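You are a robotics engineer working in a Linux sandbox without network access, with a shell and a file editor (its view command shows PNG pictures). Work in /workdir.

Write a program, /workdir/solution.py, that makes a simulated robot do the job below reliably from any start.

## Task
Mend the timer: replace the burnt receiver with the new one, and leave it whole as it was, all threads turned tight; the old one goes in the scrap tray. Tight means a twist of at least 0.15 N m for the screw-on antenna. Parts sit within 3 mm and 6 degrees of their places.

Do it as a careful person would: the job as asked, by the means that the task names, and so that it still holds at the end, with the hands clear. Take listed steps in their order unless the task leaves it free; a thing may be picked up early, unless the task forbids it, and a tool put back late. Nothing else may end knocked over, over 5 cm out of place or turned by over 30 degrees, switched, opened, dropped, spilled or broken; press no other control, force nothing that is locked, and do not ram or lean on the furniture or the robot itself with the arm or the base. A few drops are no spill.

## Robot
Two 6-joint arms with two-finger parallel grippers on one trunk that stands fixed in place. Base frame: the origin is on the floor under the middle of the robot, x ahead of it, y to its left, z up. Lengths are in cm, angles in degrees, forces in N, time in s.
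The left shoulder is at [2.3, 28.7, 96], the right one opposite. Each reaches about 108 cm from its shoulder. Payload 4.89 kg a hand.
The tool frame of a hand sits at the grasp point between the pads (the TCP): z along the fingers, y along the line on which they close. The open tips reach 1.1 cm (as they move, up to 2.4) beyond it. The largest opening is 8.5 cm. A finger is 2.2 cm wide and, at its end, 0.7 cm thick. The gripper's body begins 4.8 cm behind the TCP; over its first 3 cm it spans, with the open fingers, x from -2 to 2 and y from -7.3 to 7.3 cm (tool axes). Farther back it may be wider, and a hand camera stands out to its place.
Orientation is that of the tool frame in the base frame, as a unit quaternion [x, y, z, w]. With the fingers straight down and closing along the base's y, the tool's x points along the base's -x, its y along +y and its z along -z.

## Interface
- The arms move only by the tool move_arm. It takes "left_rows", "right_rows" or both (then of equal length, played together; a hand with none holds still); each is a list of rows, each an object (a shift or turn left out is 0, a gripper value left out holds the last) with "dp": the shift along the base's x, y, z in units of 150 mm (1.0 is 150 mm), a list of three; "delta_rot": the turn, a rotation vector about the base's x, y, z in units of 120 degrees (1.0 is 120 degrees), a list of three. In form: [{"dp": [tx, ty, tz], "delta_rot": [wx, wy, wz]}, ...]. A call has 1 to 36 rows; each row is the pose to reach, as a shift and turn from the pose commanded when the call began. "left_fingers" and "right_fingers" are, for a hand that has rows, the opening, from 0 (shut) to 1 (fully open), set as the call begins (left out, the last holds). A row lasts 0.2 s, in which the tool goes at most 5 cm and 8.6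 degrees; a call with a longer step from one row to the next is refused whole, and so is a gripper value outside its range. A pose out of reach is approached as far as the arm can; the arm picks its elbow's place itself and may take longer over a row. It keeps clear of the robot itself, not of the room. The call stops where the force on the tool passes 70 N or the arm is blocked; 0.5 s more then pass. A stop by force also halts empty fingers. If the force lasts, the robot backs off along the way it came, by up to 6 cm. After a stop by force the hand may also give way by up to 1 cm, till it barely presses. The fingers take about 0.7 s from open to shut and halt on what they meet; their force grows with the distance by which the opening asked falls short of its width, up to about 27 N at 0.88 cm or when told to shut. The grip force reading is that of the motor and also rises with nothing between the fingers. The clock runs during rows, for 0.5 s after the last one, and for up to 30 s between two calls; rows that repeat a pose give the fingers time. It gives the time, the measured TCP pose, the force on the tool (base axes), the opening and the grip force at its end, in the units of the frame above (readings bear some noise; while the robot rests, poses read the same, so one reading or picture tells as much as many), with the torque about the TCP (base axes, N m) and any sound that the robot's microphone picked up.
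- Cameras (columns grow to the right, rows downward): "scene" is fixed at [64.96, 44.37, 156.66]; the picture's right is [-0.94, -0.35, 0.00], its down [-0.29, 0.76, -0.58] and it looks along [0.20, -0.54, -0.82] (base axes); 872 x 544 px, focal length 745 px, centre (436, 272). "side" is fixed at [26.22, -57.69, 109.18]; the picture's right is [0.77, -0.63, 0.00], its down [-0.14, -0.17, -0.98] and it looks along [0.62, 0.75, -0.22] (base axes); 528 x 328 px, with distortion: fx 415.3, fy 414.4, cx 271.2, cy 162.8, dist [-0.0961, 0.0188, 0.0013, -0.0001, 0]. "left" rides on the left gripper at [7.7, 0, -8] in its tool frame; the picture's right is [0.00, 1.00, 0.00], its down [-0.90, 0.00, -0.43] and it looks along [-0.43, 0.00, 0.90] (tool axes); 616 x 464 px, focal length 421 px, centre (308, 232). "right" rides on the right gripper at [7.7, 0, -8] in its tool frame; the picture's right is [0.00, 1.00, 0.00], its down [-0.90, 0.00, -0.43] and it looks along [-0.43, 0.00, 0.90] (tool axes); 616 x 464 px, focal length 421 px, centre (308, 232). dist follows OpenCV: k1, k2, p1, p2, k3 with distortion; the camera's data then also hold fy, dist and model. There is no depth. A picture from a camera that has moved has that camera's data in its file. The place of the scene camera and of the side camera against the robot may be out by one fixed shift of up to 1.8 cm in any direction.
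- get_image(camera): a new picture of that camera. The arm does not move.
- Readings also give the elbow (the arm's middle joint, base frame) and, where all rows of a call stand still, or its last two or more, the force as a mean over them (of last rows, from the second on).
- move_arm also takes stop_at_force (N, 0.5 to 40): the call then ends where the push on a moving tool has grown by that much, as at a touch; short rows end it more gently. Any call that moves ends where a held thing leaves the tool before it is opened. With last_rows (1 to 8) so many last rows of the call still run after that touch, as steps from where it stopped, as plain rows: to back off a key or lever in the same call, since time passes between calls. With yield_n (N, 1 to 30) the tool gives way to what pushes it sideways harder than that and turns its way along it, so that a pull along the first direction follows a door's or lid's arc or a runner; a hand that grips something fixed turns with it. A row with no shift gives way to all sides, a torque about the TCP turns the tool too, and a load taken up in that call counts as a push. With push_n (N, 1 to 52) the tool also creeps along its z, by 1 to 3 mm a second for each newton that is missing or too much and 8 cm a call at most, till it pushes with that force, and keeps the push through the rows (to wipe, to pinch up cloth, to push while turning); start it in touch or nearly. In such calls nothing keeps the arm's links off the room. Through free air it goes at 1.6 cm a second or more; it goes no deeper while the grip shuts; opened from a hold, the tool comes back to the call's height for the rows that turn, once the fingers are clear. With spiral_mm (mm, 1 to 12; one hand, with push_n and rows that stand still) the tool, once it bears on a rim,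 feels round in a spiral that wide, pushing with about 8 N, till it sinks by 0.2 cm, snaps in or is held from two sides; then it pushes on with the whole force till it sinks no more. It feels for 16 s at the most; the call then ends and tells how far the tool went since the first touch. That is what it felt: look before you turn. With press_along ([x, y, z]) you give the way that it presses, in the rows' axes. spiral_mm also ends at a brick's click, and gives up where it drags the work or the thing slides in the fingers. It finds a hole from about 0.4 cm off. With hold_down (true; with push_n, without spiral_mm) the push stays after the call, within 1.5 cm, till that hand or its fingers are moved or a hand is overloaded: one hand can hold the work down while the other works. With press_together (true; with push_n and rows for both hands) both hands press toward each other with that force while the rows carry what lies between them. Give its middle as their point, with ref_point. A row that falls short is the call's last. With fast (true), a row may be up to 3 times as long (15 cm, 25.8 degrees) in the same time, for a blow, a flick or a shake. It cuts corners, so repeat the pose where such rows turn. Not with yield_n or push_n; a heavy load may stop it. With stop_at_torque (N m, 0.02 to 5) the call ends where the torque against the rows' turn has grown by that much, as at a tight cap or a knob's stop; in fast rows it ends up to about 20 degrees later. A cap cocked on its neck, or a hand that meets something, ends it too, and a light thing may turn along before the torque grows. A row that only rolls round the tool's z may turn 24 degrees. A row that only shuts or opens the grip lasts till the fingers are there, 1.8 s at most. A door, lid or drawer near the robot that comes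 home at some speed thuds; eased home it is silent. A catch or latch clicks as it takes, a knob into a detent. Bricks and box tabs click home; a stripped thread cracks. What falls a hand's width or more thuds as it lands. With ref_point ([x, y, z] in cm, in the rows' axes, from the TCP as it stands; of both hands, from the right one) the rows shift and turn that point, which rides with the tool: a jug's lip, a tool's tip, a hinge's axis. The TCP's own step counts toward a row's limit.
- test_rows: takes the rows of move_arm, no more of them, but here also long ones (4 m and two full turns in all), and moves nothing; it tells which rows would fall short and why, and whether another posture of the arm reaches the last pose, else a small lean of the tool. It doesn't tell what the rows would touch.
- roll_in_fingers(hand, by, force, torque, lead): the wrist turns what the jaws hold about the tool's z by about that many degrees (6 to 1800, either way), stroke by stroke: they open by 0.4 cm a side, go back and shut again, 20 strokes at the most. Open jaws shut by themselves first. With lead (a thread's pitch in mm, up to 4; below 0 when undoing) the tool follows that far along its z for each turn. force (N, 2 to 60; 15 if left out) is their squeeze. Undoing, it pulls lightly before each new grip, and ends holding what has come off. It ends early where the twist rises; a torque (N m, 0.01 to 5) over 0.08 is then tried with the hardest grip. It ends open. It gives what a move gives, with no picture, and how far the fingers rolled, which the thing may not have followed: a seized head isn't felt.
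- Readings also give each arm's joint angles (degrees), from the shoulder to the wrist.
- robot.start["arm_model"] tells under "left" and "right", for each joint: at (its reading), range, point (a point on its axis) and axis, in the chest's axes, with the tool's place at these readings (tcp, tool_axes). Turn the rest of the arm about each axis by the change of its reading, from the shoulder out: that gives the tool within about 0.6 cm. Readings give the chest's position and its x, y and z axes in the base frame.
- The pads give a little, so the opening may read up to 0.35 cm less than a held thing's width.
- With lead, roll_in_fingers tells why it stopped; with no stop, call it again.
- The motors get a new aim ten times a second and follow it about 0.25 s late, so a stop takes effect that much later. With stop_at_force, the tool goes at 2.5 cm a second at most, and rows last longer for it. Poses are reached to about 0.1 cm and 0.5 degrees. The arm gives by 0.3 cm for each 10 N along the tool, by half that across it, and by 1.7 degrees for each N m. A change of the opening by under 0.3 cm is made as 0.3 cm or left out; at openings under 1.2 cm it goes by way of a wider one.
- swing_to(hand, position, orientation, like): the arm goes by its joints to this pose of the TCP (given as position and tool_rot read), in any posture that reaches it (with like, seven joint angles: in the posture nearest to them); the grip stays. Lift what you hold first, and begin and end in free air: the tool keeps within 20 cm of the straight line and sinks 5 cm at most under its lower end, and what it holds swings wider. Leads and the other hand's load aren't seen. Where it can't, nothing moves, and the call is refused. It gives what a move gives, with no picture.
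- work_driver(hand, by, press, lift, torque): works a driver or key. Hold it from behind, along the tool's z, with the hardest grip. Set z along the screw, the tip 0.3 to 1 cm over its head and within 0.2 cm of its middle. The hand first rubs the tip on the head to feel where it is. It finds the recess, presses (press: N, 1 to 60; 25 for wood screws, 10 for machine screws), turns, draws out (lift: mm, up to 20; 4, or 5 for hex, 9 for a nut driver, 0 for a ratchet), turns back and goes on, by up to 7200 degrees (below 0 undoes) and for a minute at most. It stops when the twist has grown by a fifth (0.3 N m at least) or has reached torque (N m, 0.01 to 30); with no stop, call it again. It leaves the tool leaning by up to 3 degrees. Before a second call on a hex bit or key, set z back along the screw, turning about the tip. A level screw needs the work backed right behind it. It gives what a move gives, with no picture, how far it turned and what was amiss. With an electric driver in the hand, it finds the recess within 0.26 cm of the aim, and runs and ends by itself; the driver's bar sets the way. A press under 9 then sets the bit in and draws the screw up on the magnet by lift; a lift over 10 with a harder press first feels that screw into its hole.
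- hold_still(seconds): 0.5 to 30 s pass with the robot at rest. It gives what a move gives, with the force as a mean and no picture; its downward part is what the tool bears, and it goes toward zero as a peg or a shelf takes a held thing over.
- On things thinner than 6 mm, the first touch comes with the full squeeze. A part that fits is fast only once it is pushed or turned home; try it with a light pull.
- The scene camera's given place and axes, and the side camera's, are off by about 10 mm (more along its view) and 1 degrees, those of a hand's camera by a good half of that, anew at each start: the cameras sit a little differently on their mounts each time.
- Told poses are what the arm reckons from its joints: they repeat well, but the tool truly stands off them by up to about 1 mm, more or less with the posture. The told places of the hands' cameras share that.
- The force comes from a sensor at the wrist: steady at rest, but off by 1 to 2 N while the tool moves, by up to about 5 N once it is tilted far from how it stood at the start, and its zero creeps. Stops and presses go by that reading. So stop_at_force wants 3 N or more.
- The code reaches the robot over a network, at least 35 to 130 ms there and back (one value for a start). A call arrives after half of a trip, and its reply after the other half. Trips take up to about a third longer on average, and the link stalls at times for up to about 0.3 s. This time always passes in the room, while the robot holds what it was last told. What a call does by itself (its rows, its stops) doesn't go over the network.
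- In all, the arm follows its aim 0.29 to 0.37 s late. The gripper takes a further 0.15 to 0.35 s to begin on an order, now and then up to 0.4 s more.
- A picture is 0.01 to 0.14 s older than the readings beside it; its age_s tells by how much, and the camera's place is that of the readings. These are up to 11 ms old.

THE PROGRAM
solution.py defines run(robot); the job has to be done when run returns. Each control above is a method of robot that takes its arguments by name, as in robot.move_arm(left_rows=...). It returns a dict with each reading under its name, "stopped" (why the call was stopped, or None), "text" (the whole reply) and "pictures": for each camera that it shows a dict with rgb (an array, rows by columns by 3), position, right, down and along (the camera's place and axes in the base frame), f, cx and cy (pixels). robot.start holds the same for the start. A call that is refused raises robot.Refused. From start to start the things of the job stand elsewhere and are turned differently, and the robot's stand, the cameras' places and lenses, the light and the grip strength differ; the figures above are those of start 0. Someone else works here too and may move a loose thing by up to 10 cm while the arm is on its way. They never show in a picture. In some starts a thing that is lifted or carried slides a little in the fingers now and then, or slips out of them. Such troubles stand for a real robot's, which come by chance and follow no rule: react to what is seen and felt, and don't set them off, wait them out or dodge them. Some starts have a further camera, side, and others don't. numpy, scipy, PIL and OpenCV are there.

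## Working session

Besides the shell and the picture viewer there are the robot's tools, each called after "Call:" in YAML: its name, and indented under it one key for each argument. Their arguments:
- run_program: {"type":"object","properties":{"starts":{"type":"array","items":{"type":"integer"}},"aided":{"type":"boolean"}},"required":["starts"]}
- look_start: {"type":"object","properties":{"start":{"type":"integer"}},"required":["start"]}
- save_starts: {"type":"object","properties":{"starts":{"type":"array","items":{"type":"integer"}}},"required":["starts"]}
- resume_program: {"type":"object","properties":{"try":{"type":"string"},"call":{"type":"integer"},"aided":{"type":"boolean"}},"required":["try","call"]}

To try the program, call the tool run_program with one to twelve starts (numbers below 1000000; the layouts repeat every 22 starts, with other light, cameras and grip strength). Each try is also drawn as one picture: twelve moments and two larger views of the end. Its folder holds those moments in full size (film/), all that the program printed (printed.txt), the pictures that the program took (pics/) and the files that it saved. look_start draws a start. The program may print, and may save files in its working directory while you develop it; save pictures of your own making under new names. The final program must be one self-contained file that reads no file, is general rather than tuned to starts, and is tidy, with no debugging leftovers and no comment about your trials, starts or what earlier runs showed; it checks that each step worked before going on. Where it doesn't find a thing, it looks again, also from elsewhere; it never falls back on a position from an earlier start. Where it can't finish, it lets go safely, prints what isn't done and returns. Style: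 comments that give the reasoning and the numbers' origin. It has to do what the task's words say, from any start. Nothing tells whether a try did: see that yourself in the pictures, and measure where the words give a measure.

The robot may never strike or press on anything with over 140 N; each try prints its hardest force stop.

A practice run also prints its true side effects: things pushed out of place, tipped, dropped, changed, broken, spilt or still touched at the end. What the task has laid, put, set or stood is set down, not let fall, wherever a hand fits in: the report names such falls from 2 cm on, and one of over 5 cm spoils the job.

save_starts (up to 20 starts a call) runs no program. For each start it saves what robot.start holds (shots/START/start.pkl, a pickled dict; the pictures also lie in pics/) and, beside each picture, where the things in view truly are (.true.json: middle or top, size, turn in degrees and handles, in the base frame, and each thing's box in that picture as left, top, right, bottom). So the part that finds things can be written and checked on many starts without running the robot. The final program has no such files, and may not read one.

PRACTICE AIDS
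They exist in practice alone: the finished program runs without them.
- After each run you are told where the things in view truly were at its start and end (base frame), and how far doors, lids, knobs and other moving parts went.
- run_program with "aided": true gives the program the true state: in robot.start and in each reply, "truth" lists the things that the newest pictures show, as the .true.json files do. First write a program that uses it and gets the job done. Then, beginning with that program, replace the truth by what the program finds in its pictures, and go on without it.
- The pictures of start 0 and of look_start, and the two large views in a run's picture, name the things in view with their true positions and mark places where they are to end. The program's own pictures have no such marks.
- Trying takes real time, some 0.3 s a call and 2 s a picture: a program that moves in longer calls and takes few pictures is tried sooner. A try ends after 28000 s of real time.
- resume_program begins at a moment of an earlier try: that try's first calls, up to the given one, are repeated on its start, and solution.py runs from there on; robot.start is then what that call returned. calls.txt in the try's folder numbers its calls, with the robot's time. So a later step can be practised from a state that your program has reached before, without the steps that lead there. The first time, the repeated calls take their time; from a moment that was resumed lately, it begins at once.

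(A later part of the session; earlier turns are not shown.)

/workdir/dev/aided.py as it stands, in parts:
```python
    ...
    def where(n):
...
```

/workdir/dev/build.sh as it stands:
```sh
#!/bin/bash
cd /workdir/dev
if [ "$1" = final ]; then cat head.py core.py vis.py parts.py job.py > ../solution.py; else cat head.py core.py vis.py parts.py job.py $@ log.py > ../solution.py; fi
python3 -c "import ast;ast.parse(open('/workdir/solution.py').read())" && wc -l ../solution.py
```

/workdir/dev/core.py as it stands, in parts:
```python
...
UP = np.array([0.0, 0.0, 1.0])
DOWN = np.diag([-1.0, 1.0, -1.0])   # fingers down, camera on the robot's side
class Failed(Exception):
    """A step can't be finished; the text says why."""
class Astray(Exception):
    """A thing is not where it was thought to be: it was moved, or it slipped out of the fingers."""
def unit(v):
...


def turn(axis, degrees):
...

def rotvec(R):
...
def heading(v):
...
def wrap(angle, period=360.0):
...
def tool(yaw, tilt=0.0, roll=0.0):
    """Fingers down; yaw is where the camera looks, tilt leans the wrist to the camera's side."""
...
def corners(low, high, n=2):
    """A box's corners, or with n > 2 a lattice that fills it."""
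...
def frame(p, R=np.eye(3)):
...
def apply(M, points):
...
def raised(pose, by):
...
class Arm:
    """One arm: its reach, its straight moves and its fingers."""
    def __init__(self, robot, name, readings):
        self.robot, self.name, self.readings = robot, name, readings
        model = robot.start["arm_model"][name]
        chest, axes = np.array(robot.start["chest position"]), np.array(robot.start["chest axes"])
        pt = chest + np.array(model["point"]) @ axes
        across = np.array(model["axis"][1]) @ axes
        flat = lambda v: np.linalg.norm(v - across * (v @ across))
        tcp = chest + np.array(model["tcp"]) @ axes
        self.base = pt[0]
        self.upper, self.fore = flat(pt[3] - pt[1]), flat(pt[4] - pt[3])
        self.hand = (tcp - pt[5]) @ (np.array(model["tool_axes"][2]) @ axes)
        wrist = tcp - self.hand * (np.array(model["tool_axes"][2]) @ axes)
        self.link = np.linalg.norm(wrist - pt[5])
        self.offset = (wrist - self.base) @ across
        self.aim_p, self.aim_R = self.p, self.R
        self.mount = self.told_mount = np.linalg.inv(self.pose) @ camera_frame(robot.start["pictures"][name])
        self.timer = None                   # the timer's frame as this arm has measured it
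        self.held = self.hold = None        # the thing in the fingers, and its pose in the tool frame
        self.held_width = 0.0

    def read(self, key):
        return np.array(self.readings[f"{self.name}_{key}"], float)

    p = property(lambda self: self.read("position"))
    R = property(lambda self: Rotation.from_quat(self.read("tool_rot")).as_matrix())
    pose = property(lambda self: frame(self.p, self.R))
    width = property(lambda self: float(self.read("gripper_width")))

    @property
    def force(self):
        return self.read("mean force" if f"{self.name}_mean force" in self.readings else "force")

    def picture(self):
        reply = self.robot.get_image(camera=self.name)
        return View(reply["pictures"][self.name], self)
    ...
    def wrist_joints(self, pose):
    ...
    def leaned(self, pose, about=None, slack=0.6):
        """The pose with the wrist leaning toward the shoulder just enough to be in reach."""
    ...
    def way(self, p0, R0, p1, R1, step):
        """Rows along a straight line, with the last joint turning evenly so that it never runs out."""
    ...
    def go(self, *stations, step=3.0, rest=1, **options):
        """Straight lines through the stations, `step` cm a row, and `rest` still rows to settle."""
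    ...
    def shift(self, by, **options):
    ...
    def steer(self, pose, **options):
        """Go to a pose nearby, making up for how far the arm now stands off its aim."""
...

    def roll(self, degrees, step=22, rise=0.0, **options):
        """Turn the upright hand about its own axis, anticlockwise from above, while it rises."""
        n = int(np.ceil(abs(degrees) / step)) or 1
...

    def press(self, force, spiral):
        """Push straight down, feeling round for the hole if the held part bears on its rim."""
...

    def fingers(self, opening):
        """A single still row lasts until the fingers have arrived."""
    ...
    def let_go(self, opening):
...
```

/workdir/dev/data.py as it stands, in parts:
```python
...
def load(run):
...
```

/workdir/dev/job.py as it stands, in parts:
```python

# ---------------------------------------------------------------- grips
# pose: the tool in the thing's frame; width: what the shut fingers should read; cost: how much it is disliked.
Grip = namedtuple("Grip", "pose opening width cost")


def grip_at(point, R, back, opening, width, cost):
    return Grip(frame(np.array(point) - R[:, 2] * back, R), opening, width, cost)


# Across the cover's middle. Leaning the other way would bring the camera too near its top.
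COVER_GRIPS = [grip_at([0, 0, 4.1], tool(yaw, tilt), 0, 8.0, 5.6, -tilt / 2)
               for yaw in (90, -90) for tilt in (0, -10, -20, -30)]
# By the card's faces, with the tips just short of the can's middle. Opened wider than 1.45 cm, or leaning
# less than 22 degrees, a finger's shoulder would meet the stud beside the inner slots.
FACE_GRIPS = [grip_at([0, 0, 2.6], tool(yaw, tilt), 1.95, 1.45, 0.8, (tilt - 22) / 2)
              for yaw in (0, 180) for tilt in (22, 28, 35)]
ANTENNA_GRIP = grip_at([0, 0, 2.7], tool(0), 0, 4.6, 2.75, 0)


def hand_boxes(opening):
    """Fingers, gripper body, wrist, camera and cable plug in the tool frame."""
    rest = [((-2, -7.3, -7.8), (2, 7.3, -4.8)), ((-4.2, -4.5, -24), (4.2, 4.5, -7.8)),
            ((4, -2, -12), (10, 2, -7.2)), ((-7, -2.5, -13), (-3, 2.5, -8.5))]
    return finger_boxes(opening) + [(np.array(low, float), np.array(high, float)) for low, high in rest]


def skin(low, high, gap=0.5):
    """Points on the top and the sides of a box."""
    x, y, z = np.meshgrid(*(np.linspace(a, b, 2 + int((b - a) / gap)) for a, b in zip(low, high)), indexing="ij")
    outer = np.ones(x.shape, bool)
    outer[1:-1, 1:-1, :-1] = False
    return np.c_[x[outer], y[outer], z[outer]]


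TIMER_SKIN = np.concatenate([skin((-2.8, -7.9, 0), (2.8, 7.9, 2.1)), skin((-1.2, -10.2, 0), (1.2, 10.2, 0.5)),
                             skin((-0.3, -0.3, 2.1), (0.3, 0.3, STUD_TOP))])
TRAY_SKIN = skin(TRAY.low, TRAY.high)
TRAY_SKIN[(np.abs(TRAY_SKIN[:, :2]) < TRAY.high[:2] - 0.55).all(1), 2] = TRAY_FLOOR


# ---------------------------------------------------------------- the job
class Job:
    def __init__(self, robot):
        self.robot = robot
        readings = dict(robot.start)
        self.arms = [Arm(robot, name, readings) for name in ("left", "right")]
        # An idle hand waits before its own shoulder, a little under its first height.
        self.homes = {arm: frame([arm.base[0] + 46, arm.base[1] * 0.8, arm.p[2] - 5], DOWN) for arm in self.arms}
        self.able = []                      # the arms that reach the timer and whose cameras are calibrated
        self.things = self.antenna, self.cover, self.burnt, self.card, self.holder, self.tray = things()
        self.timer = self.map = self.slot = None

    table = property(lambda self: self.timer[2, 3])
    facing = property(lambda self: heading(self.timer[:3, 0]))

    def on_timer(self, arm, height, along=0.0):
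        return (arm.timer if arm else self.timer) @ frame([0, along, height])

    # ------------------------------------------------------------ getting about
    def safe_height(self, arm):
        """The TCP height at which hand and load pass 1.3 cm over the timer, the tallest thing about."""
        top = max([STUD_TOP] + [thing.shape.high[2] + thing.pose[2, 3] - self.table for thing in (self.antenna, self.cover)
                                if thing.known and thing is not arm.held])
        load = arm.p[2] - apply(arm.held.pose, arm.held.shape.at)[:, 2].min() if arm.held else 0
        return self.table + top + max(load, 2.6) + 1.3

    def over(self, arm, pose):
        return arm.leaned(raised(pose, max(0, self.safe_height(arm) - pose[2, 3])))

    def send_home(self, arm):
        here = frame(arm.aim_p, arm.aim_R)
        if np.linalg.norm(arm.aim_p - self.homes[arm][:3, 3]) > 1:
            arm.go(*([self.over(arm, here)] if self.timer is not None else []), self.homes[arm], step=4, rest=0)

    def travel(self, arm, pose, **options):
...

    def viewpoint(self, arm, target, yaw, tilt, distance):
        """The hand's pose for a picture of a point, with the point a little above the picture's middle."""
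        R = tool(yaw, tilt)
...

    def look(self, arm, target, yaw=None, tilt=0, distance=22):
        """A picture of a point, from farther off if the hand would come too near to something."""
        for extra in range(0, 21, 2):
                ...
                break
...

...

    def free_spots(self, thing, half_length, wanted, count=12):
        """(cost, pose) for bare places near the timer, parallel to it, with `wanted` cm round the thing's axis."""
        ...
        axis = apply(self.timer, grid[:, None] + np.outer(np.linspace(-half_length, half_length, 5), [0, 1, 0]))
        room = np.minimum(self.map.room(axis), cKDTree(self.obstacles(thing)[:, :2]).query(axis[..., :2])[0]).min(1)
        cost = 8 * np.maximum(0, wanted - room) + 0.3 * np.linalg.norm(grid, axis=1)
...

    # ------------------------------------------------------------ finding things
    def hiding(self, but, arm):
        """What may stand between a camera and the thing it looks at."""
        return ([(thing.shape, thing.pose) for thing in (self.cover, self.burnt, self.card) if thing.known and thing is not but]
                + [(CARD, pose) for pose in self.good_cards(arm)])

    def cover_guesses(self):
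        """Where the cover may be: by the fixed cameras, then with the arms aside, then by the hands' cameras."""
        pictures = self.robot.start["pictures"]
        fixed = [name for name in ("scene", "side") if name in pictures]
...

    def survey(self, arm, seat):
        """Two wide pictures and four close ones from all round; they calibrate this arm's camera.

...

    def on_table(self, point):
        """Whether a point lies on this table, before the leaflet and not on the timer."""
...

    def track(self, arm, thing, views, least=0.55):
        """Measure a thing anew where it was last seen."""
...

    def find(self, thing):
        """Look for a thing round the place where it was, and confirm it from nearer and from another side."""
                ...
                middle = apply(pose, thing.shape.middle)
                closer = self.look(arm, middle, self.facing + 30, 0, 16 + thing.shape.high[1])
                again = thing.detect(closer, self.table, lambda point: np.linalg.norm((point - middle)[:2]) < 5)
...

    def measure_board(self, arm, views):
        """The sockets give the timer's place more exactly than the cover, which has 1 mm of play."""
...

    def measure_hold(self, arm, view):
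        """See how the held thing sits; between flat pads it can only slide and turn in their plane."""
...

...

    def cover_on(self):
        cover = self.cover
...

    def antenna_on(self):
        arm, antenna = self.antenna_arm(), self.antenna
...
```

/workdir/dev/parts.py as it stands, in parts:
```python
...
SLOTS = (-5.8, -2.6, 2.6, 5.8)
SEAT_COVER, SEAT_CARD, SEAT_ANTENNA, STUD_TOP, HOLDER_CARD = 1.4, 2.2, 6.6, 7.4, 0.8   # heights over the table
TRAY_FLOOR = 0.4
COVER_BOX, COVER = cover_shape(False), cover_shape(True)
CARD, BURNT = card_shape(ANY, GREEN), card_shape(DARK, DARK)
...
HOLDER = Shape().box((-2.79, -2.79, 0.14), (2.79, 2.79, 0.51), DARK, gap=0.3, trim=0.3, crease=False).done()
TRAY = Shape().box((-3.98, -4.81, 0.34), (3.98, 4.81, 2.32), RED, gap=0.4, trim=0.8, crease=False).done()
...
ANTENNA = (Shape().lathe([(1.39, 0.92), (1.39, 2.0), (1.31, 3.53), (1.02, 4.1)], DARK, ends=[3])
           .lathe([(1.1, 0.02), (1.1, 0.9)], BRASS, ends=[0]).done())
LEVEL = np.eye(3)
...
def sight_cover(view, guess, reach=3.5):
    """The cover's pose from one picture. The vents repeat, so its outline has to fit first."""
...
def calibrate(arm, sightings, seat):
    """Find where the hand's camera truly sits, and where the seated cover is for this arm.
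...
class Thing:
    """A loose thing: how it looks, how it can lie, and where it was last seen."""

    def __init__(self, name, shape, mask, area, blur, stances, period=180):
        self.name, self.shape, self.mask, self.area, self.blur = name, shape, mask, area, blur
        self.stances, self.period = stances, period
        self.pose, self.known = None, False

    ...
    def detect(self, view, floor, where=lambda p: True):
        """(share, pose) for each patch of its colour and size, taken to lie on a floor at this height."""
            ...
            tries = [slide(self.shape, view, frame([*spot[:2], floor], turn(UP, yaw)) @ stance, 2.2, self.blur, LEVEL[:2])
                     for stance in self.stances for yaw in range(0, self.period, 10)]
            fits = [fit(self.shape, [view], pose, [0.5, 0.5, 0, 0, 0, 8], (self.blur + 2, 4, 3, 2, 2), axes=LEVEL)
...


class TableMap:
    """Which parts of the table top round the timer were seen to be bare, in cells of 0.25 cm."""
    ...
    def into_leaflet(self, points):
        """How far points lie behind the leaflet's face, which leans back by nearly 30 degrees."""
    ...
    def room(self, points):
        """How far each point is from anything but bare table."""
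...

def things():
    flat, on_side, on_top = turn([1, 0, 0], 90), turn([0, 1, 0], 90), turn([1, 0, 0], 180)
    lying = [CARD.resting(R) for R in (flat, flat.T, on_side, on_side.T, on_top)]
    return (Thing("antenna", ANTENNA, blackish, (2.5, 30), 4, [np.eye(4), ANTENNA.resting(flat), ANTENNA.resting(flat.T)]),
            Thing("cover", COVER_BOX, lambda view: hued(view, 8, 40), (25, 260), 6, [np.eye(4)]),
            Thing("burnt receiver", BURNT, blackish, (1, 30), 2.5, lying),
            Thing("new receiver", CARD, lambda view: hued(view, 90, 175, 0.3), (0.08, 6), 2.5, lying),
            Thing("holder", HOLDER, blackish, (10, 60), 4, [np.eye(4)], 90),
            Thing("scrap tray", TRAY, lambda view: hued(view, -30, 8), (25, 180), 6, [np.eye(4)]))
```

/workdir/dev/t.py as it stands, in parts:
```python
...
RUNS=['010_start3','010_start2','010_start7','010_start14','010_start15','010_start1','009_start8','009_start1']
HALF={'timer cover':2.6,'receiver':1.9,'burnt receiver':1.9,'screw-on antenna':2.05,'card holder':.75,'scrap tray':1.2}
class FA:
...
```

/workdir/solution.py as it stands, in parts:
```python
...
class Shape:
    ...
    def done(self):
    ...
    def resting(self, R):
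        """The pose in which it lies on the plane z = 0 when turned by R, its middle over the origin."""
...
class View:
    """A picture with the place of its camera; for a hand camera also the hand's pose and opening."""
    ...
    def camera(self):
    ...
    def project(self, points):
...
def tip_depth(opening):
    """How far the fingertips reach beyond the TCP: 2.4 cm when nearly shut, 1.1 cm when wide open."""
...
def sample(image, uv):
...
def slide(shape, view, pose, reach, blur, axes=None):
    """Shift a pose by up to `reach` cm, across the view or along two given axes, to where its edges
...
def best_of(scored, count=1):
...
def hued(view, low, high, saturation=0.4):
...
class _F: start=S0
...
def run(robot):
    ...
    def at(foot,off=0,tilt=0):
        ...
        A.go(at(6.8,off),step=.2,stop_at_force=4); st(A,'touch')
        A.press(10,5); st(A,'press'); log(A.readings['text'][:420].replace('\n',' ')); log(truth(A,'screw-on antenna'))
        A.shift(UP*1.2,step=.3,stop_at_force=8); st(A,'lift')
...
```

View /tmp/a.png

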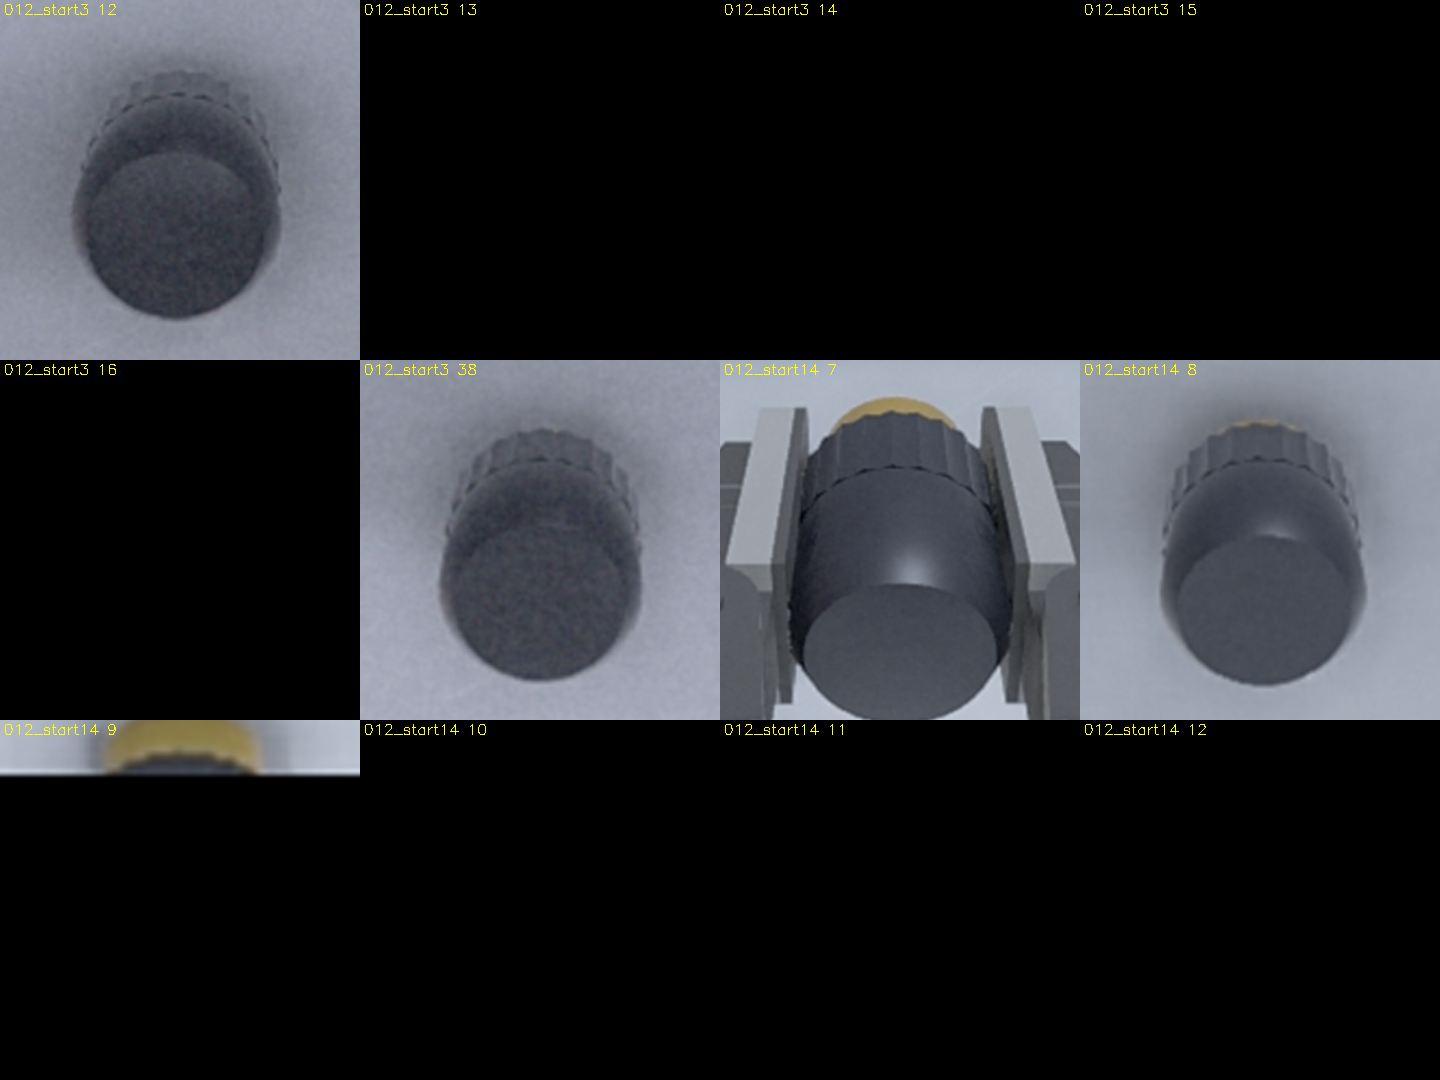

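```bash
cd /workdir/dev; python3 - <<'E'
old=open('job_v1.py').read()
def part(a,b): return old[old.index(a):old.index(b)]
s='''

# ---------------------------------------------------------------- grips
# pose: the tool in the thing's frame; width: what the shut fingers should read; cost: how much it is disliked.
Grip = namedtuple("Grip", "pose opening width cost")


def grip_at(point, R, back, opening, width, cost):
    """A grip whose TCP lies `back` cm short of the point."""
    return Grip(frame(np.array(point) - R[:, 2] * back, R), opening, width, cost)


def edge_grip(R):
    """By the card's edges, for one that lies flat: the pads end 0.15 cm short of its lower face."""
    lift = -np.sign(R[1, 2]) * (1.1 * abs(R[1, 0]) - 0.25)
    return grip_at([0, lift, 2.0], R, tip_depth(3.0), 4.2, 2.95, 25)


# Across the cover's middle. Leaning the other way would bring the camera too near its top.
COVER_GRIPS = [grip_at([0, 0, 4.1], tool(yaw, tilt), 0, 8.0, 5.6, -tilt / 2)
               for yaw in (90, -90) for tilt in (0, -10, -20, -30)]
# By the card's faces, with the tips just past the can's middle. Opened wider than 1.45 cm, or leaning less than
# 22 degrees, a finger's shoulder would meet the stud beside the inner slots. The other grips are for a fallen card.
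CARD_GRIPS = ([grip_at([0, 0, 2.6], tool(yaw, tilt), 1.95, 1.45, 0.8, (tilt - 22) / 2 if tilt > 0 else 15)
               for yaw in (0, 180) for tilt in (22, 28, 35, 45, 90, 135, 180, -35, -45, -90, -135)]
              + [edge_grip(tool(yaw, tilt)) for yaw in (90, -90) for tilt in (35, 45, 90, -35, -45, -90)])
# Down the antenna's axis, the tips 0.35 cm over its foot; for a fallen one, aslant with the tips past its axis.
ANTENNA_GRIP = grip_at([0, 0, 2.7], tool(0), 0, 4.6, 2.75, 0)
ANTENNA_GRIPS = ([grip_at([0, 0, 2.7], tool(yaw), 0, 4.6, 2.75, 0) for yaw in range(0, 360, 45)]
                 + [grip_at([0, 0, 2.1], tool(yaw, tilt), 1.9, 4.6, 2.75, 20)
                    for yaw in (0, 180) for tilt in (35, 45, 90, 135, 180, -35, -45, -90, -135)])
''' + part("\n\ndef hand_boxes","TIMER_SKIN") + '''TIMER_SKIN = np.concatenate([skin((-2.8, -7.9, 0), (2.8, 7.9, 2.1)), skin((-1.2, -10.2, 0), (1.2, 10.2, 0.5)),
                             skin((-0.3, -0.3, 2.1), (0.3, 0.3, STUD_TOP))])
# The good receivers count as wider than they are, so that no pad rubs along their edges.
GOOD_SKIN = skin(CARD.low - [0.45, 0, 0], CARD.high + [0.45, 0, 0])
TRAY_SKIN = skin(TRAY.low, TRAY.high)
TRAY_SKIN[(np.abs(TRAY_SKIN[:, :2]) < TRAY.high[:2] - 0.55).all(1), 2] = TRAY_FLOOR


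def near(a, b, within):
    """Whether two poses have their feet this close together and their axes within 8 degrees."""
    return np.linalg.norm((a - b)[:3, 3]) < within and a[:3, 2] @ b[:3, 2] > 0.99


def spun(places, stances=(np.eye(4),), step=30):
    """(cost, pose) for each stance at each (cost, place), turned every way."""
    return [(cost, place @ frame([0, 0, 0], turn(UP, yaw)) @ stance)
            for cost, place in places for stance in stances for yaw in range(0, 360, step)]


# ---------------------------------------------------------------- the job
class Job:
    def __init__(self, robot):
        self.robot = robot
        readings = dict(robot.start)
        self.arms = [Arm(robot, name, readings) for name in ("left", "right")]
        # An idle hand waits before its own shoulder, a little under its first height.
        self.homes = {arm: frame([arm.base[0] + 46, arm.base[1] * 0.8, arm.p[2] - 5], DOWN) for arm in self.arms}
        self.able = []                      # the arms that reach the timer and whose cameras are calibrated
        self.things = self.antenna, self.cover, self.burnt, self.card, self.holder, self.tray = things()
        self.timer = self.map = self.slot = None

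    table = property(lambda self: self.timer[2, 3])
    facing = property(lambda self: heading(self.timer[:3, 0]))

    def on_timer(self, arm, height, along=0.0):
        return (arm.timer if arm else self.timer) @ frame([0, along, height])

    def socket(self, arm=None):
        return self.on_timer(arm, SEAT_CARD, self.slot)

    def holding(self, thing):
        return next((arm for arm in self.arms if arm.held is thing), None)

    def standing(self, but=None):
        """The things whose places are known and that no hand holds."""
        return [thing for thing in self.things if thing.known and thing is not but and not self.holding(thing)]

    # ------------------------------------------------------------ getting about
    def over(self, arm, pose):
        """The pose raised till hand and load pass 1.3 cm over the timer and all else."""
        top = max([self.table + STUD_TOP] + [apply(thing.pose, thing.shape.at)[:, 2].max() for thing in self.standing()])
        points = np.concatenate([corners(*box) for box in hand_boxes(0)]
                                + ([apply(arm.hold, arm.held.shape.at)] if arm.held else []))
        return arm.leaned(raised(pose, max(0, top + 1.3 - apply(pose, points)[:, 2].min())))

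    def rise_clear(self, arm):
        if self.timer is not None and self.over(arm, arm.aim)[2, 3] > arm.aim_p[2] + 0.3:
            arm.go(self.over(arm, arm.aim), step=2.5, rest=0)

    def send_home(self, arm):
        if np.linalg.norm(arm.aim_p - self.homes[arm][:3, 3]) > 1:
            self.rise_clear(arm)
            arm.go(self.homes[arm], step=4, rest=0)

    def travel(self, arm, pose, opening=None):
        """Up, across and down to a pose, with the other arm out of the way."""
        for other in self.arms:
            if other is not arm:
                self.send_home(other)
        far = np.linalg.norm(pose[:2, 3] - arm.aim_p[:2]) > 1.5 or np.linalg.norm(rotvec(pose[:3, :3] @ arm.aim_R.T)) > 20
        if opening:
            self.rise_clear(arm)                         # there is no room to open the fingers among the receivers
        via = [self.over(arm, end) for end in (arm.aim, pose) if far and self.over(arm, end)[2, 3] > end[2, 3] + 0.3]
        if not arm.go(*via, pose, step=2.5 if arm.held else 4, opening=opening):
            raise Astray(f"the {arm.name} arm was stopped on its way")

''' + part("    def viewpoint(","    def look(") + '''    def look(self, arm, target, yaw=0, tilt=0, distance=22):
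        """A picture of a point, from farther off if the hand would come too near to something."""
        for extra in range(0, 21, 2):
            pose = self.viewpoint(arm, target, self.facing + yaw, tilt, distance + extra)
            if self.overlap(arm, pose, 8.5, self.obstacles()) < (-4 if arm.held else -1.5):
                break
        self.travel(arm, pose, None if arm.held else 8.5)
        return arm.picture()

    def nearest_arm(self, point):
        return max(self.able, key=lambda arm: arm.slack(frame(point + UP * 10, DOWN)))

    # ------------------------------------------------------------ what is in the way
    def good_cards(self, arm=None):
        return [self.on_timer(arm, SEAT_CARD, y) for y in SLOTS if y != self.slot]

    def obstacles(self, but=None):
        points = [apply(self.timer, TIMER_SKIN)] + [apply(pose, GOOD_SKIN) for pose in self.good_cards()]
        points += [apply(thing.pose, TRAY_SKIN if thing is self.tray else skin(thing.shape.low, thing.shape.high))
                   for thing in self.standing(but)]
        return np.concatenate(points)

    def overlap(self, arm, pose, opening, obstacles):
        """How deep the hand at this pose would be in the table, the leaflet or an obstacle; below 0 it is clear."""
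        boxes = np.array(hand_boxes(opening))
        points = apply(pose, np.where(corners([0, 0, 0], [1, 1, 1])[:, None], boxes[:, 1], boxes[:, 0]).reshape(-1, 3))
        wrist = arm.wrist_joints(pose)                   # the wrist's housings are about 6 cm in radius
        depths = [self.table - points[:, 2].min(), self.table + 6 - wrist[:, 2].min()]
        if self.map:
            depths += [self.map.into_leaflet(points).max(), self.map.into_leaflet(wrist).max() + 6]
        close = apply(np.linalg.inv(pose), obstacles)
        close = close[(np.abs(close - [1.5, 0, -10]) < [13, 12, 17]).all(1)][:, None]
        if len(close):
            depths.append(np.minimum(close - boxes[:, 0], boxes[:, 1] - close).min(2).max())
        return max(depths)

    def hardship(self, arm, thing, pose, grip, obstacles):
        """A cost for coming in to a thing at this pose, holding it and lifting it; inf if it can't be done."""
        pose = pose @ grip.pose
        if pose[2, 2] > -0.5:
            return np.inf
        slack = min(arm.slack(pose), arm.slack(raised(pose, thing.rise)))
        twist = abs(arm.twist(pose[:3, 3], pose[:3, :3]))
        if slack < -0.3 or twist > 165:
            return np.inf
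        overlap = -1
        for back, opening in ((0, grip.opening), (0, grip.width), (4, grip.opening)):
            overlap = max(overlap, self.overlap(arm, pose @ frame([0, 0, -back]), opening, obstacles))
            if overlap > 0.35:
                return np.inf
        return 6 * max(0, 3 - slack) + 0.02 * twist + 25 * max(0, overlap + 0.1)

    def choose(self, arm, thing, grip, goals, obstacles, below=np.inf):
        """The easiest (cost, pose) among the goals for a thing held this way."""
        best = (below, None)
        for extra, goal in sorted(goals, key=lambda option: option[0]):
            if extra < best[0]:
                best = min(best, (extra + self.hardship(arm, thing, goal, grip, obstacles), goal), key=lambda option: option[0])
        return best

    def plan(self, thing, pose, grips, goals):
        """The easiest (cost, arm, grip, goal) for taking a thing from a pose to one of the (cost, pose) goals."""
        obstacles, best = self.obstacles(thing), (np.inf, None, None, None)
        for grip in grips:
            for arm in self.able:
                first = grip.cost + self.hardship(arm, thing, pose, grip, obstacles) if grip.cost < best[0] else np.inf
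                if first < best[0]:
                    second, goal = self.choose(arm, thing, grip, goals, obstacles, best[0] - first)
                    if goal is not None:
                        best = (first + second, arm, grip, goal)
        return best

''' + part("    def free_spots(","    # ------------------------------------------------------------ finding") + '''    # ------------------------------------------------------------ finding things
    def hiding(self, but, arm):
        """What may stand between a camera and the thing it looks at."""
        return ([(thing.shape, thing.pose) for thing in self.things if thing.known and thing not in (but, self.tray)]
                + [(CARD, pose) for pose in self.good_cards(arm)])

''' + part("    def cover_guesses(","    def survey(") + '''    def survey(self, arm, sides):
        """Close pictures from all round, which calibrate this arm's camera, and wide ones of the table on the
        given sides (1 is left). Returns them, or none if they don't show the cover about where it was thought."""
        seat, views, sightings = self.on_timer(None, SEAT_COVER), [], []
        top = apply(seat, UP * 5.2)
        wide = [(apply(self.timer, [-4, 13 * side, 0]), 0, 0, 42) for side in sides]
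        close = [(top, -65 * sides[0], 12, 22), (top, 0, 32, 21), (top, 45 * sides[0], 5, 24), (top, 0, 3, 23)]
        arm.mount, misfit = arm.told_mount, np.inf
        for target, yaw, tilt, distance in wide[:1] + close + wide[1:]:
            if sightings and distance < 40:
                target = apply(seat, UP * 5.2)
            pose = self.viewpoint(arm, target, self.facing + yaw, tilt, distance)
            if arm.slack(pose) < 0.5 or pose[2, 2] > -0.65:
                continue
            if not views:
                # Until a hand's camera has confirmed the place, the hand stays above all that stands on the table.
                pose = arm.leaned(raised(pose, max(0, self.homes[arm][2, 3] - pose[2, 3])), target, 1.0)
            self.travel(arm, pose, 8.5)
            views.append(arm.picture())
            seen, share = sight_cover(views[-1], seat, 2.0 if sightings else 5.0)
            if share > 0.7:
                sightings.append((views[-1].hand, np.linalg.inv(views[-1].camera) @ seen))
                seat, misfit = calibrate(arm, sightings, seat)
            elif not sightings:
                return []
        if len(sightings) < 3 or misfit > 0.25:
            return []
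        arm.timer = raised(seat, -SEAT_COVER)
        return views

    def find_timer(self):
        self.able = []
        for seat in self.cover_guesses():
            # The timer's x points to its back, away from the robot.
            if seat[:3, 0] @ seat[:3, 3] < 0:
                seat = seat @ frame([0, 0, 0], turn(UP, 180))
            self.timer, views = raised(seat, -SEAT_COVER), []
            self.antenna.pose, self.antenna.known = self.on_timer(None, SEAT_ANTENNA), True
            arms = [arm for arm in self.arms if arm.slack(frame(seat[:3, 3] + UP * 8, DOWN)) > -6]
            for arm in arms:
                side = 1 if arm.name == "left" else -1
                seen = self.survey(arm, [side] if len(arms) == 2 else [side, -side])
                if seen:
                    views += seen
                    self.able.append(arm)
                    self.timer = arm.timer
            if self.able:
                break
            self.timer, self.antenna.known = None, False
        else:
            raise Failed("the timer was not found")
        self.cover.pose, self.cover.known = self.on_timer(None, SEAT_COVER), True
        self.antenna.pose = self.on_timer(None, SEAT_ANTENNA)
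        self.map = TableMap(self.timer, views)
        for thing in (self.tray, self.holder):
            found = [hit for view in views if view.camera[2, 3] > self.table + 30
                     for hit in thing.detect(view, self.table, self.on_table)]
            if found:
                thing.pose = best_of(found)[0]
                thing.known = max(share for share, _ in found) > 0.6

''' + part("    def on_table(","    def track(") + '''    def track(self, arm, thing, view, least=0.55):
        """Measure a thing anew where it was last seen. A receiver is placed more exactly by what holds it."""
        if thing is self.burnt and near(thing.pose, self.socket(), 0.5):
            self.measure_board(arm, [view])
            thing.pose = self.socket(arm)
        elif thing is self.card and self.holder.known and near(thing.pose, raised(self.holder.pose, HOLDER_CARD), 0.5):
            thing.pose, thing.known = None, False
            self.track(arm, self.holder, view)
            thing.pose, thing.known = raised(self.holder.pose, HOLDER_CARD), True
        else:
            starts = [thing.pose, slide(thing.shape, view, thing.pose, 0.7, thing.blur, LEVEL[:2])[1]]
            pose, share = max((fit(thing.shape, [view], start, [0.4, 0.4, 0.02, 0, 0, 4], (thing.blur + 1, 3, 2, 2),
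                                   self.hiding(thing, arm), LEVEL) for start in starts), key=lambda pair: pair[1])
            if share < least:
                thing.known = False
                raise Astray(f"the {thing.name} is not where it was")
            thing.pose = pose

    def need(self, thing):
        if thing is self.card and thing.pose is None:
            self.find_in_holder()
        if not thing.known:
            self.find(thing)

    def find_in_holder(self):
        holder = self.holder
        self.need(holder)
        arm = self.nearest_arm(holder.middle)
        view = self.look(arm, holder.middle + UP * 2, 25, 0, 20)
        self.track(arm, holder, view)
        # The holder is square: the card in it tells which way its slot runs.
        poses = [holder.pose @ frame([0, 0, 0], turn(UP, yaw)) for yaw in (0, 90)]
        shares = [fit(CARD, [view], raised(pose, HOLDER_CARD), [0.15, 0.15, 0.1, 2, 2, 2], (4, 3, 2))[1] for pose in poses]
        holder.pose = poses[int(np.argmax(shares))]
        self.card.pose, self.card.known = raised(holder.pose, HOLDER_CARD), max(shares) > 0.5

''' + part("    def find(","    def measure_hold(").replace("self.facing + 30, 0,","30, 0,") + '''    def measure_hold(self, arm):
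        """See how the held thing sits. Between flat pads it can only move in their plane, and it slides mostly
        downward; the camera sees that plane edge-on, so the other ways are given little freedom."""
        thing, view = arm.held, arm.picture()
        shape = COVER if thing is self.cover else thing.shape
        y = view.hand[:3, 1]
        level = unit(np.cross(y, UP))
        axes = np.c_[level, y, np.cross(level, y)]
        tries = []
        for drop in (0, 0.35, 0.7, -0.35):
            pose, share = fit(shape, [view], frame(axes[:, 2] * -drop) @ view.hand @ arm.hold,
                              [0.08, 0.04, 0.25, 0.4, 1.2, 0.4], (6, 4, 2, 2), axes=axes)
            tries.append((share - 0.1 * abs(drop), pose))
        if max(share for share, _ in tries) > 0.45:
            thing.pose = best_of(tries)[0]
            arm.hold = np.linalg.inv(view.hand) @ thing.pose
        return view

    # ------------------------------------------------------------ taking and putting
    def pick(self, arm, thing, grip):
        """Close in on a thing in three stages, measuring it anew at each, and grip it."""
        back = lambda by: thing.pose @ grip.pose @ frame([0, 0, -by])
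        clear = 3.6 if grip.opening < 4 else thing.shape.high[2] + 1.5
        self.travel(arm, self.over(arm, back(clear)), grip.opening)
        self.track(arm, thing, arm.picture())
        if arm.aim_p[2] > back(clear)[2, 3] + 1.5:
            arm.go(arm.leaned(back(clear)), step=2)
            self.track(arm, thing, arm.picture())
        try:
            arm.steer(back(0), step=0.8, stop_at_force=5)
            self.track(arm, thing, arm.picture(), 0.45)
            off = np.linalg.norm(back(0)[:3, 3] - arm.p)
            if off > 0.6:
                raise Astray(f"the fingers did not get round the {thing.name}")
            if off > 0.12:
                arm.steer(back(0), step=0.3, stop_at_force=5)
            if abs(arm.fingers(0) - grip.width + 0.15) > 0.4:
                arm.fingers(grip.opening)
                raise Astray(f"the fingers did not shut on the {thing.name}")
        except Astray:
            thing.known = False
            self.withdraw(arm, clear)
            raise
        self.take(arm, thing, grip)

    def take(self, arm, thing, grip):
        """Note what the shut fingers hold; they have squared it up between them."""
        hold = np.linalg.inv(arm.pose) @ thing.pose
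        skew = np.cross(hold[:3, :3] @ grip.pose[:3, 1], [0, 1, 0])
        middle = apply(hold, thing.shape.middle)
        arm.hold = frame(middle * [1, 0, 1], Rotation.from_rotvec(skew).as_matrix()) @ frame(-middle) @ hold
        arm.held, arm.grip, arm.held_width = thing, grip, arm.width

    def withdraw(self, arm, by):
        arm.go(arm.leaned(arm.aim @ frame([0, 0, -by]), slack=0.3), step=1.5)

    def lift(self, arm, by, limit):
        """Straight up, but never pulling harder than `limit` N."""
        return arm.go(arm.leaned(raised(arm.aim, by), slack=0.05), step=0.5, rest=0, stop_at_force=limit)

    def fetch(self, thing, grips, goals):
        """Get a thing in hand with one of the grips, such that it can go to one of the goals; returns arm and goal.

        Where no grip suits both the way it lies and a goal, it is first laid down in a way that does.
        """
        for _ in range(3):
            arm, rests = self.holding(thing), None
            if not arm:
                self.need(thing)
                _, arm, grip, _ = self.plan(thing, thing.pose, grips, goals)
                if not arm:
                    rests = self.rests(thing, grips, goals)
                    _, arm, grip, _ = self.plan(thing, thing.pose, thing.grips, rests)
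                if not arm:
                    break
                self.pick(arm, thing, grip)
                if not self.lift(arm, thing.rise, thing.pull):
                    self.release(arm)
                    thing.known = False
                    raise Astray(f"the {thing.name} is stuck")
            goal = self.choose(arm, thing, arm.grip, goals, self.obstacles(thing))[1]
            if goal is not None and not rests:
                return arm, goal
            self.put(arm, rests or self.rests(thing, grips, goals))
        raise Failed(f"no hand can bring the {thing.name} to its place")

    def rests(self, thing, grips, goals):
        """(cost, pose) for ways to lie on the table from which a thing can go on to a goal."""
        if thing is self.cover:
            poses = self.free_spots(thing, 5.5, 6.5)
        else:
            poses = spun(self.free_spots(thing, 0, 8, 3), thing.stances, 45)
        return [(cost + self.plan(thing, pose, grips, goals)[0], pose) for cost, pose in poses]

    def release(self, arm):
        thing = arm.held
        arm.let_go(arm.grip.opening)
        self.withdraw(arm, thing.shape.high[2] + 1.5)

    def lower(self, arm, goal):
        """Lower the held thing till it bears on its place. False, and up again, if it bears too high."""
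        aim = lambda: goal @ np.linalg.inv(arm.hold)
        self.travel(arm, arm.leaned(raised(aim(), 5.5)))
        self.measure_hold(arm)
        arm.go(raised(aim(), -1.2), step=0.5, rest=0, stop_at_force=3.5)
        if arm.p[2] - aim()[2, 3] > 0.7:
            self.lift(arm, 2, 10)
            return False
        arm.held.pose = goal
        return True

    def put(self, arm, spots):
        """Set the held thing down on the best of the spots that proves free, and see that it stays."""
        thing = arm.held
        for _ in range(4):
            spot = self.choose(arm, thing, arm.grip, spots, self.obstacles(thing))[1]
            if spot is None:
                break
            if self.lower(arm, spot):
                self.release(arm)
                self.track(arm, thing, arm.picture())
                return
            spots = [other for other in spots if np.linalg.norm((other[1] - spot)[:3, 3]) > 6]
        raise Failed(f"there is no free place for the {thing.name}")

    # ------------------------------------------------------------ the thread
    def grip_antenna(self, arm, twist):
        """A fresh grip on the mounted antenna, upright and on the stud's axis, with the last joint at `twist`."""
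        place = apply(self.on_timer(arm, SEAT_ANTENNA), ANTENNA_GRIP.pose[:3, 3])
        arm.let_go(4.2)
        arm.roll(twist - arm.twist(arm.aim_p, arm.aim_R), by=place - arm.aim_p)
        if abs(arm.fingers(0) - ANTENNA_GRIP.width) > 0.5:
            arm.fingers(ANTENNA_GRIP.opening)
            self.withdraw(arm, 5)
            self.antenna.known = False
            raise Astray("the fingers did not shut on the antenna")

    def follows_pull(self, arm):
        """Pull by 0.3 cm, about 8 N if the thread holds. If it does, the pull is taken back."""
        before = arm.p[2]
        arm.shift(UP * 0.3)
        if arm.p[2] - before > 0.18:
            return True
        arm.shift(UP * -0.3, rest=0)
        return False

    def unscrew(self):
        """Ends with the antenna in hand. Its thread has about six turns of 1 mm; a stroke is 300 degrees."""
        antenna = self.antenna
        arm = max(self.able, key=lambda arm: arm.slack(self.on_timer(arm, SEAT_ANTENNA) @ ANTENNA_GRIP.pose))
        place = self.on_timer(arm, SEAT_ANTENNA) @ ANTENNA_GRIP.pose
        self.travel(arm, self.over(arm, place), ANTENNA_GRIP.opening)
        self.track(arm, antenna, arm.picture())
        if not arm.steer(place, step=0.8, stop_at_force=5):
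            self.withdraw(arm, 5)
            antenna.known = False
            raise Astray("the fingers did not get round the antenna")
        for _ in range(14):
            self.grip_antenna(arm, -150)
            arm.roll(300, by=UP * 0.08)
            height = arm.p[2]
            if self.follows_pull(arm):
                # The thread ends 0.5 cm over the seat.
                antenna.pose = frame([*arm.p[:2], arm.timer[2, 3] + SEAT_ANTENNA + 0.5 + arm.p[2] - height], arm.R @ DOWN)
                self.take(arm, antenna, ANTENNA_GRIP)
                if self.lift(arm, antenna.rise, antenna.pull):
                    return
        arm.let_go(ANTENNA_GRIP.opening)
        raise Failed("the antenna does not come off")

    def tighten(self, arm):
        """Strokes till the twist rises, then steps of 4 degrees (0.04 N m each) to well over the 0.15 N m asked."""
        for _ in range(14):
            self.grip_antenna(arm, 150)
            if arm.roll(-300, 15, UP * -0.08, stop_at_torque=0.12):
                continue
            if arm.twist(arm.p, arm.R) < -110:
                self.grip_antenna(arm, 0)
            for _ in range(12):
                arm.roll(-4)
                if arm.read("moment")[2] > 0.27:
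                    return True
        return False

    # ------------------------------------------------------------ the steps
    def antenna_mounted(self):
        if self.holding(self.antenna):
            return False
        self.need(self.antenna)
        return near(self.antenna.pose, self.on_timer(None, SEAT_ANTENNA + 0.3), 0.7)

    def antenna_off(self):
        antenna, cover = self.antenna, self.cover
        # The cover needs the best place, so the antenna keeps off it.
        best = self.plan(cover, cover.pose, cover.grips, self.free_spots(cover, 5.5, 6.5))[3]
        if best is None:
            raise Failed("there is no free place for the cover")
        spots = spun(self.free_spots(antenna, 0, 6, reserved=apply(best, skin(COVER.low, COVER.high))), step=90)
        if self.antenna_mounted():
            self.unscrew()
        self.put(self.fetch(antenna, antenna.grips, spots)[0], spots)

    def cover_off(self):
        spots = self.free_spots(self.cover, 5.5, 6.5)
        self.put(self.fetch(self.cover, self.cover.grips, spots)[0], spots)

    def see_board(self, arm):
        views = [self.look(arm, apply(arm.timer, UP * 3.5), yaw, tilt, 19) for yaw, tilt in ((20, -5), (0, 15))]
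        self.measure_board(arm, views)
        return views

    def spot_burnt(self):
        """The burnt receiver is the one whose can is black instead of bright metal."""
        arm = self.nearest_arm(self.tray.middle if self.tray.known else self.timer[:3, 3])
        views = self.see_board(arm)
        top = corners((-0.9, -0.2, 3.8), (0.9, 0.2, 3.8), 4)
        shine = [np.median([sample(view.smooth, view.project(apply(self.on_timer(arm, SEAT_CARD, y), top))) for view in views])
                 for y in SLOTS]
        if min(shine) > 0.65 * np.median(shine):
            raise Astray("no receiver looks burnt")
        self.slot = SLOTS[int(np.argmin(shine))]
        self.burnt.pose, self.burnt.known = self.socket(arm), True

    def burnt_out(self):
        burnt, tray = self.burnt, self.tray
        self.need(tray)
        floor = raised(tray.pose, TRAY_FLOOR)
        arm, goal = self.fetch(burnt, burnt.grips, spun([(0, floor)], [np.eye(4)] + burnt.stances))
        self.travel(arm, self.over(arm, goal @ np.linalg.inv(arm.hold)))
        self.track(arm, tray, arm.picture(), 0.4)
        if not self.lower(arm, raised(tray.pose, TRAY_FLOOR) @ np.linalg.inv(floor) @ goal):
            tray.known = False
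            raise Astray("the burnt receiver did not reach the tray's floor")
        # Set on its tongue, the card tips over against the opening fingers.
        arm.let_go(max(2.6, arm.grip.opening))
        self.withdraw(arm, 6)
        burnt.known, burnt.pose = False, goal
        view = self.look(arm, tray.middle, 0, -15, 22)
        self.track(arm, tray, view)
        inside = view.project(apply(tray.pose, corners((-3.1, -3.9, 1), (3.1, 3.9, 1), 20)))
        # Even on edge the card hides 2.5 of these 48 cm2 of red.
        if np.mean(sample(tray.mask(view).astype(np.float32), inside)) > 0.96:
            raise Astray("the burnt receiver is not in the tray")

    def new_in(self):
        card = self.card
        arm, goal = self.fetch(card, card.grips, spun([(0, self.socket())], step=180))
        flip = np.linalg.inv(self.socket()) @ goal
        aim = lambda: self.socket(arm) @ flip @ np.linalg.inv(arm.hold)
        self.travel(arm, self.over(arm, aim()))
        # The tongue meets the socket 0.7 cm over its seat.
        for height in (2.6, 1.1, 0.95):
            self.measure_board(arm, [self.measure_hold(arm)])
            arm.steer(raised(aim(), height), step=1, stop_at_force=5)
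        arm.press(26, 3)
        snapped = "snap" in arm.readings.get("heard", "")
        if not snapped and arm.p[2] - aim()[2, 3] > 0.5:
            self.lift(arm, 2, 12)
            raise Astray("the new receiver did not find its socket")
        self.release(arm)
        card.pose = self.socket(arm) @ flip
        views = self.see_board(arm)
        fits = [fit(CARD, views, pose, [0.1, 0.1, 0.3, 2, 2, 1], (6, 4, 2, 2), self.hiding(card, arm)[:-3])
                for pose in [card.pose] + self.good_cards(arm)]
        card.pose, share = fits[0]
        proud = card.pose[2, 3] - np.median([pose[2, 3] for pose, _ in fits[1:]])
        card.known = share > 0.45
        if not card.known or proud > (0.25 if snapped else 0.08):
            raise Astray("the new receiver is not home")

    def cover_on(self):
        cover = self.cover
        arm, _ = self.fetch(cover, cover.grips, [(0, self.on_timer(None, SEAT_COVER))])
        aim = lambda: self.on_timer(arm, SEAT_COVER) @ np.linalg.inv(arm.hold)
        self.travel(arm, arm.leaned(raised(aim(), cover.rise + 0.4), slack=0.05))
        self.measure_hold(arm)
        arm.steer(arm.leaned(raised(aim(), cover.rise - 0.3), slack=0.05), step=0.5)
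        # Rim and stud both engage in the last 0.8 cm.
        if arm.steer(raised(aim(), 1.5), step=0.6, stop_at_force=5):
            self.measure_hold(arm)
            arm.steer(raised(aim(), 1.2), step=0.3, stop_at_force=5)
            arm.shift(UP * -1.7, step=0.3, stop_at_force=8)
            if arm.p[2] - aim()[2, 3] > 0.25:
                arm.press(10, 3)
        if arm.p[2] - aim()[2, 3] > 0.25:
            self.lift(arm, cover.rise - arm.p[2] + aim()[2, 3], cover.pull)
            raise Astray("the cover did not go down")
        self.release(arm)
        seat = self.on_timer(arm, SEAT_COVER)
        cover.pose, share = sight_cover(self.look(arm, apply(seat, UP * 5.2), 0, 3, 23), seat, 1.0)
        cover.known = share > 0.6
        ends = corners(COVER.low, COVER.high)
        if not cover.known or np.abs(apply(cover.pose, ends) - apply(seat, ends)).max() > 0.35:
            raise Astray("the cover is not seated")

    def antenna_on(self):
        antenna = self.antenna
        if self.antenna_mounted():
            self.unscrew()
        upright = [grip for grip in antenna.grips if not grip.cost]
        arm, goal = self.fetch(antenna, upright, spun([(0, self.on_timer(None, SEAT_ANTENNA))], step=45))
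        seat = frame(self.on_timer(arm, SEAT_ANTENNA)[:3, 3], goal[:3, :3])
        aim = lambda: seat @ np.linalg.inv(arm.hold)
        self.travel(arm, arm.leaned(raised(aim(), 2.2), slack=0.1))
        self.measure_hold(arm)
        arm.steer(arm.leaned(raised(aim(), 1.3), slack=0.05), step=0.5, stop_at_force=5)
        arm.steer(raised(aim(), 0.2), step=0.2, stop_at_force=4)
        arm.press(10, 5)
        arm.shift(UP * 0.1, rest=0)
        arm.roll(-60, 15, stop_at_torque=0.12)
        if self.follows_pull(arm):
            self.lift(arm, antenna.rise, antenna.pull)
            raise Astray("the antenna's thread did not catch")
        arm.let_go(4.2)
        arm.go(frame(arm.aim_p, tool(heading(-arm.aim_R[:, 0]))), rest=0)
        tight = self.tighten(arm)
        arm.let_go(ANTENNA_GRIP.opening)
        self.withdraw(arm, 5)
        views = [self.look(arm, apply(seat, UP * 2), yaw, 25, 20) for yaw in (25, -25)]
        antenna.pose, share = fit(ANTENNA, views, seat, [0.1, 0.1, 0.4, 2, 2, 0], (8, 5, 3, 2, 2))
        antenna.known = share > 0.5
        if not (tight and antenna.known and antenna.pose[2, 3] - seat[2, 3] < 0.2):
            raise Astray("the antenna is not tight on its seat")

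    def persist(self, step):
        """Each step begins from wherever its things now are, so after a mishap it is simply begun anew."""
        for _ in range(6):
            try:
                return step()
            except Astray as mishap:
                print(f"Again, since {mishap}.")
                last = mishap
        raise Failed(str(last))

    def leave(self):
        """Put down what is still in hand, and take the hands clear."""
        for arm in self.arms:
            thing = arm.held
            try:
                if thing:
                    self.put(arm, spun(self.free_spots(thing, 5.5 * (thing is self.cover), 5), thing.stances, 90))
            except (Astray, Failed) as why:
                print(f"While putting down the {thing.name}: {why}.")
            if not arm.held:
                self.send_home(arm)


def run(robot):
    job = Job(robot)
    steps = [(job.find_timer, "finding the timer"), (job.antenna_off, "unscrewing the antenna"),
             (job.cover_off, "lifting off the cover"), (job.spot_burnt, "telling which receiver is burnt"),
             (job.burnt_out, "scrapping the burnt receiver"), (job.new_in, "plugging in the new receiver"),
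             (job.cover_on, "putting the cover back"), (job.antenna_on, "screwing the antenna tight")]
    try:
        while steps:
            job.persist(steps[0][0])
            steps.pop(0)
        print("The timer is mended.")
    except (Failed, robot.Refused) as why:
        print(f"Stopped, since {why}. Not done: {', '.join(name for _, name in steps)}.")
    job.leave()
'''
s=s.replace("def free_spots(self, thing, half_length, wanted, count=12):","def free_spots(self, thing, half_length, wanted, count=12, reserved=np.zeros((0, 3))):")
s=s.replace("cKDTree(self.obstacles(thing)[:, :2]).query(axis[..., :2])[0]).min(1)","taken.query(axis[..., :2])[0]).min(1)")
s=s.replace("        room = np.minimum(self.map.room(axis)","        taken = cKDTree(np.r_[self.obstacles(thing), reserved][:, :2])\n        room = np.minimum(self.map.room(axis)")
# grips and things() move to parts
a=s.index('# ---------------------------------------------------------------- grips'); b=s.index('def hand_boxes')
grips=s[a:b]; s=s[:a]+'# ---------------------------------------------------------------- room\n'+s[b:]
open('job.py','w').write(s)
p=open('parts.py').read()
a=p.index('def things():')
p=p[:a]+grips+'''def things():
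    flat, on_side, on_top = turn([1, 0, 0], 90), turn([0, 1, 0], 90), turn([1, 0, 0], 180)
    lying = [CARD.resting(R) for R in (flat, flat.T, on_side, on_side.T, on_top)]
    upright = [np.eye(4)]
    # A seated receiver pops out at about 8 N; the cover has to rise past the stud.
    return (Thing("antenna", ANTENNA, blackish, (2.5, 30), 4, upright + [ANTENNA.resting(R) for R in (on_side, on_top)],
                  ANTENNA_GRIPS, rise=1.2, pull=8),
            Thing("cover", COVER_BOX, lambda view: hued(view, 8, 40), (25, 260), 6, upright,
                  COVER_GRIPS, rise=STUD_TOP - SEAT_COVER + 0.8, pull=15),
            Thing("burnt receiver", BURNT, blackish, (1, 30), 2.5, lying, CARD_GRIPS, rise=1.6, pull=30),
            Thing("new receiver", CARD, lambda view: hued(view, 90, 175, 0.3), (0.08, 6), 2.5, lying,
                  CARD_GRIPS, rise=1.6, pull=30),
            Thing("holder", HOLDER, blackish, (10, 60), 4, upright, period=90),
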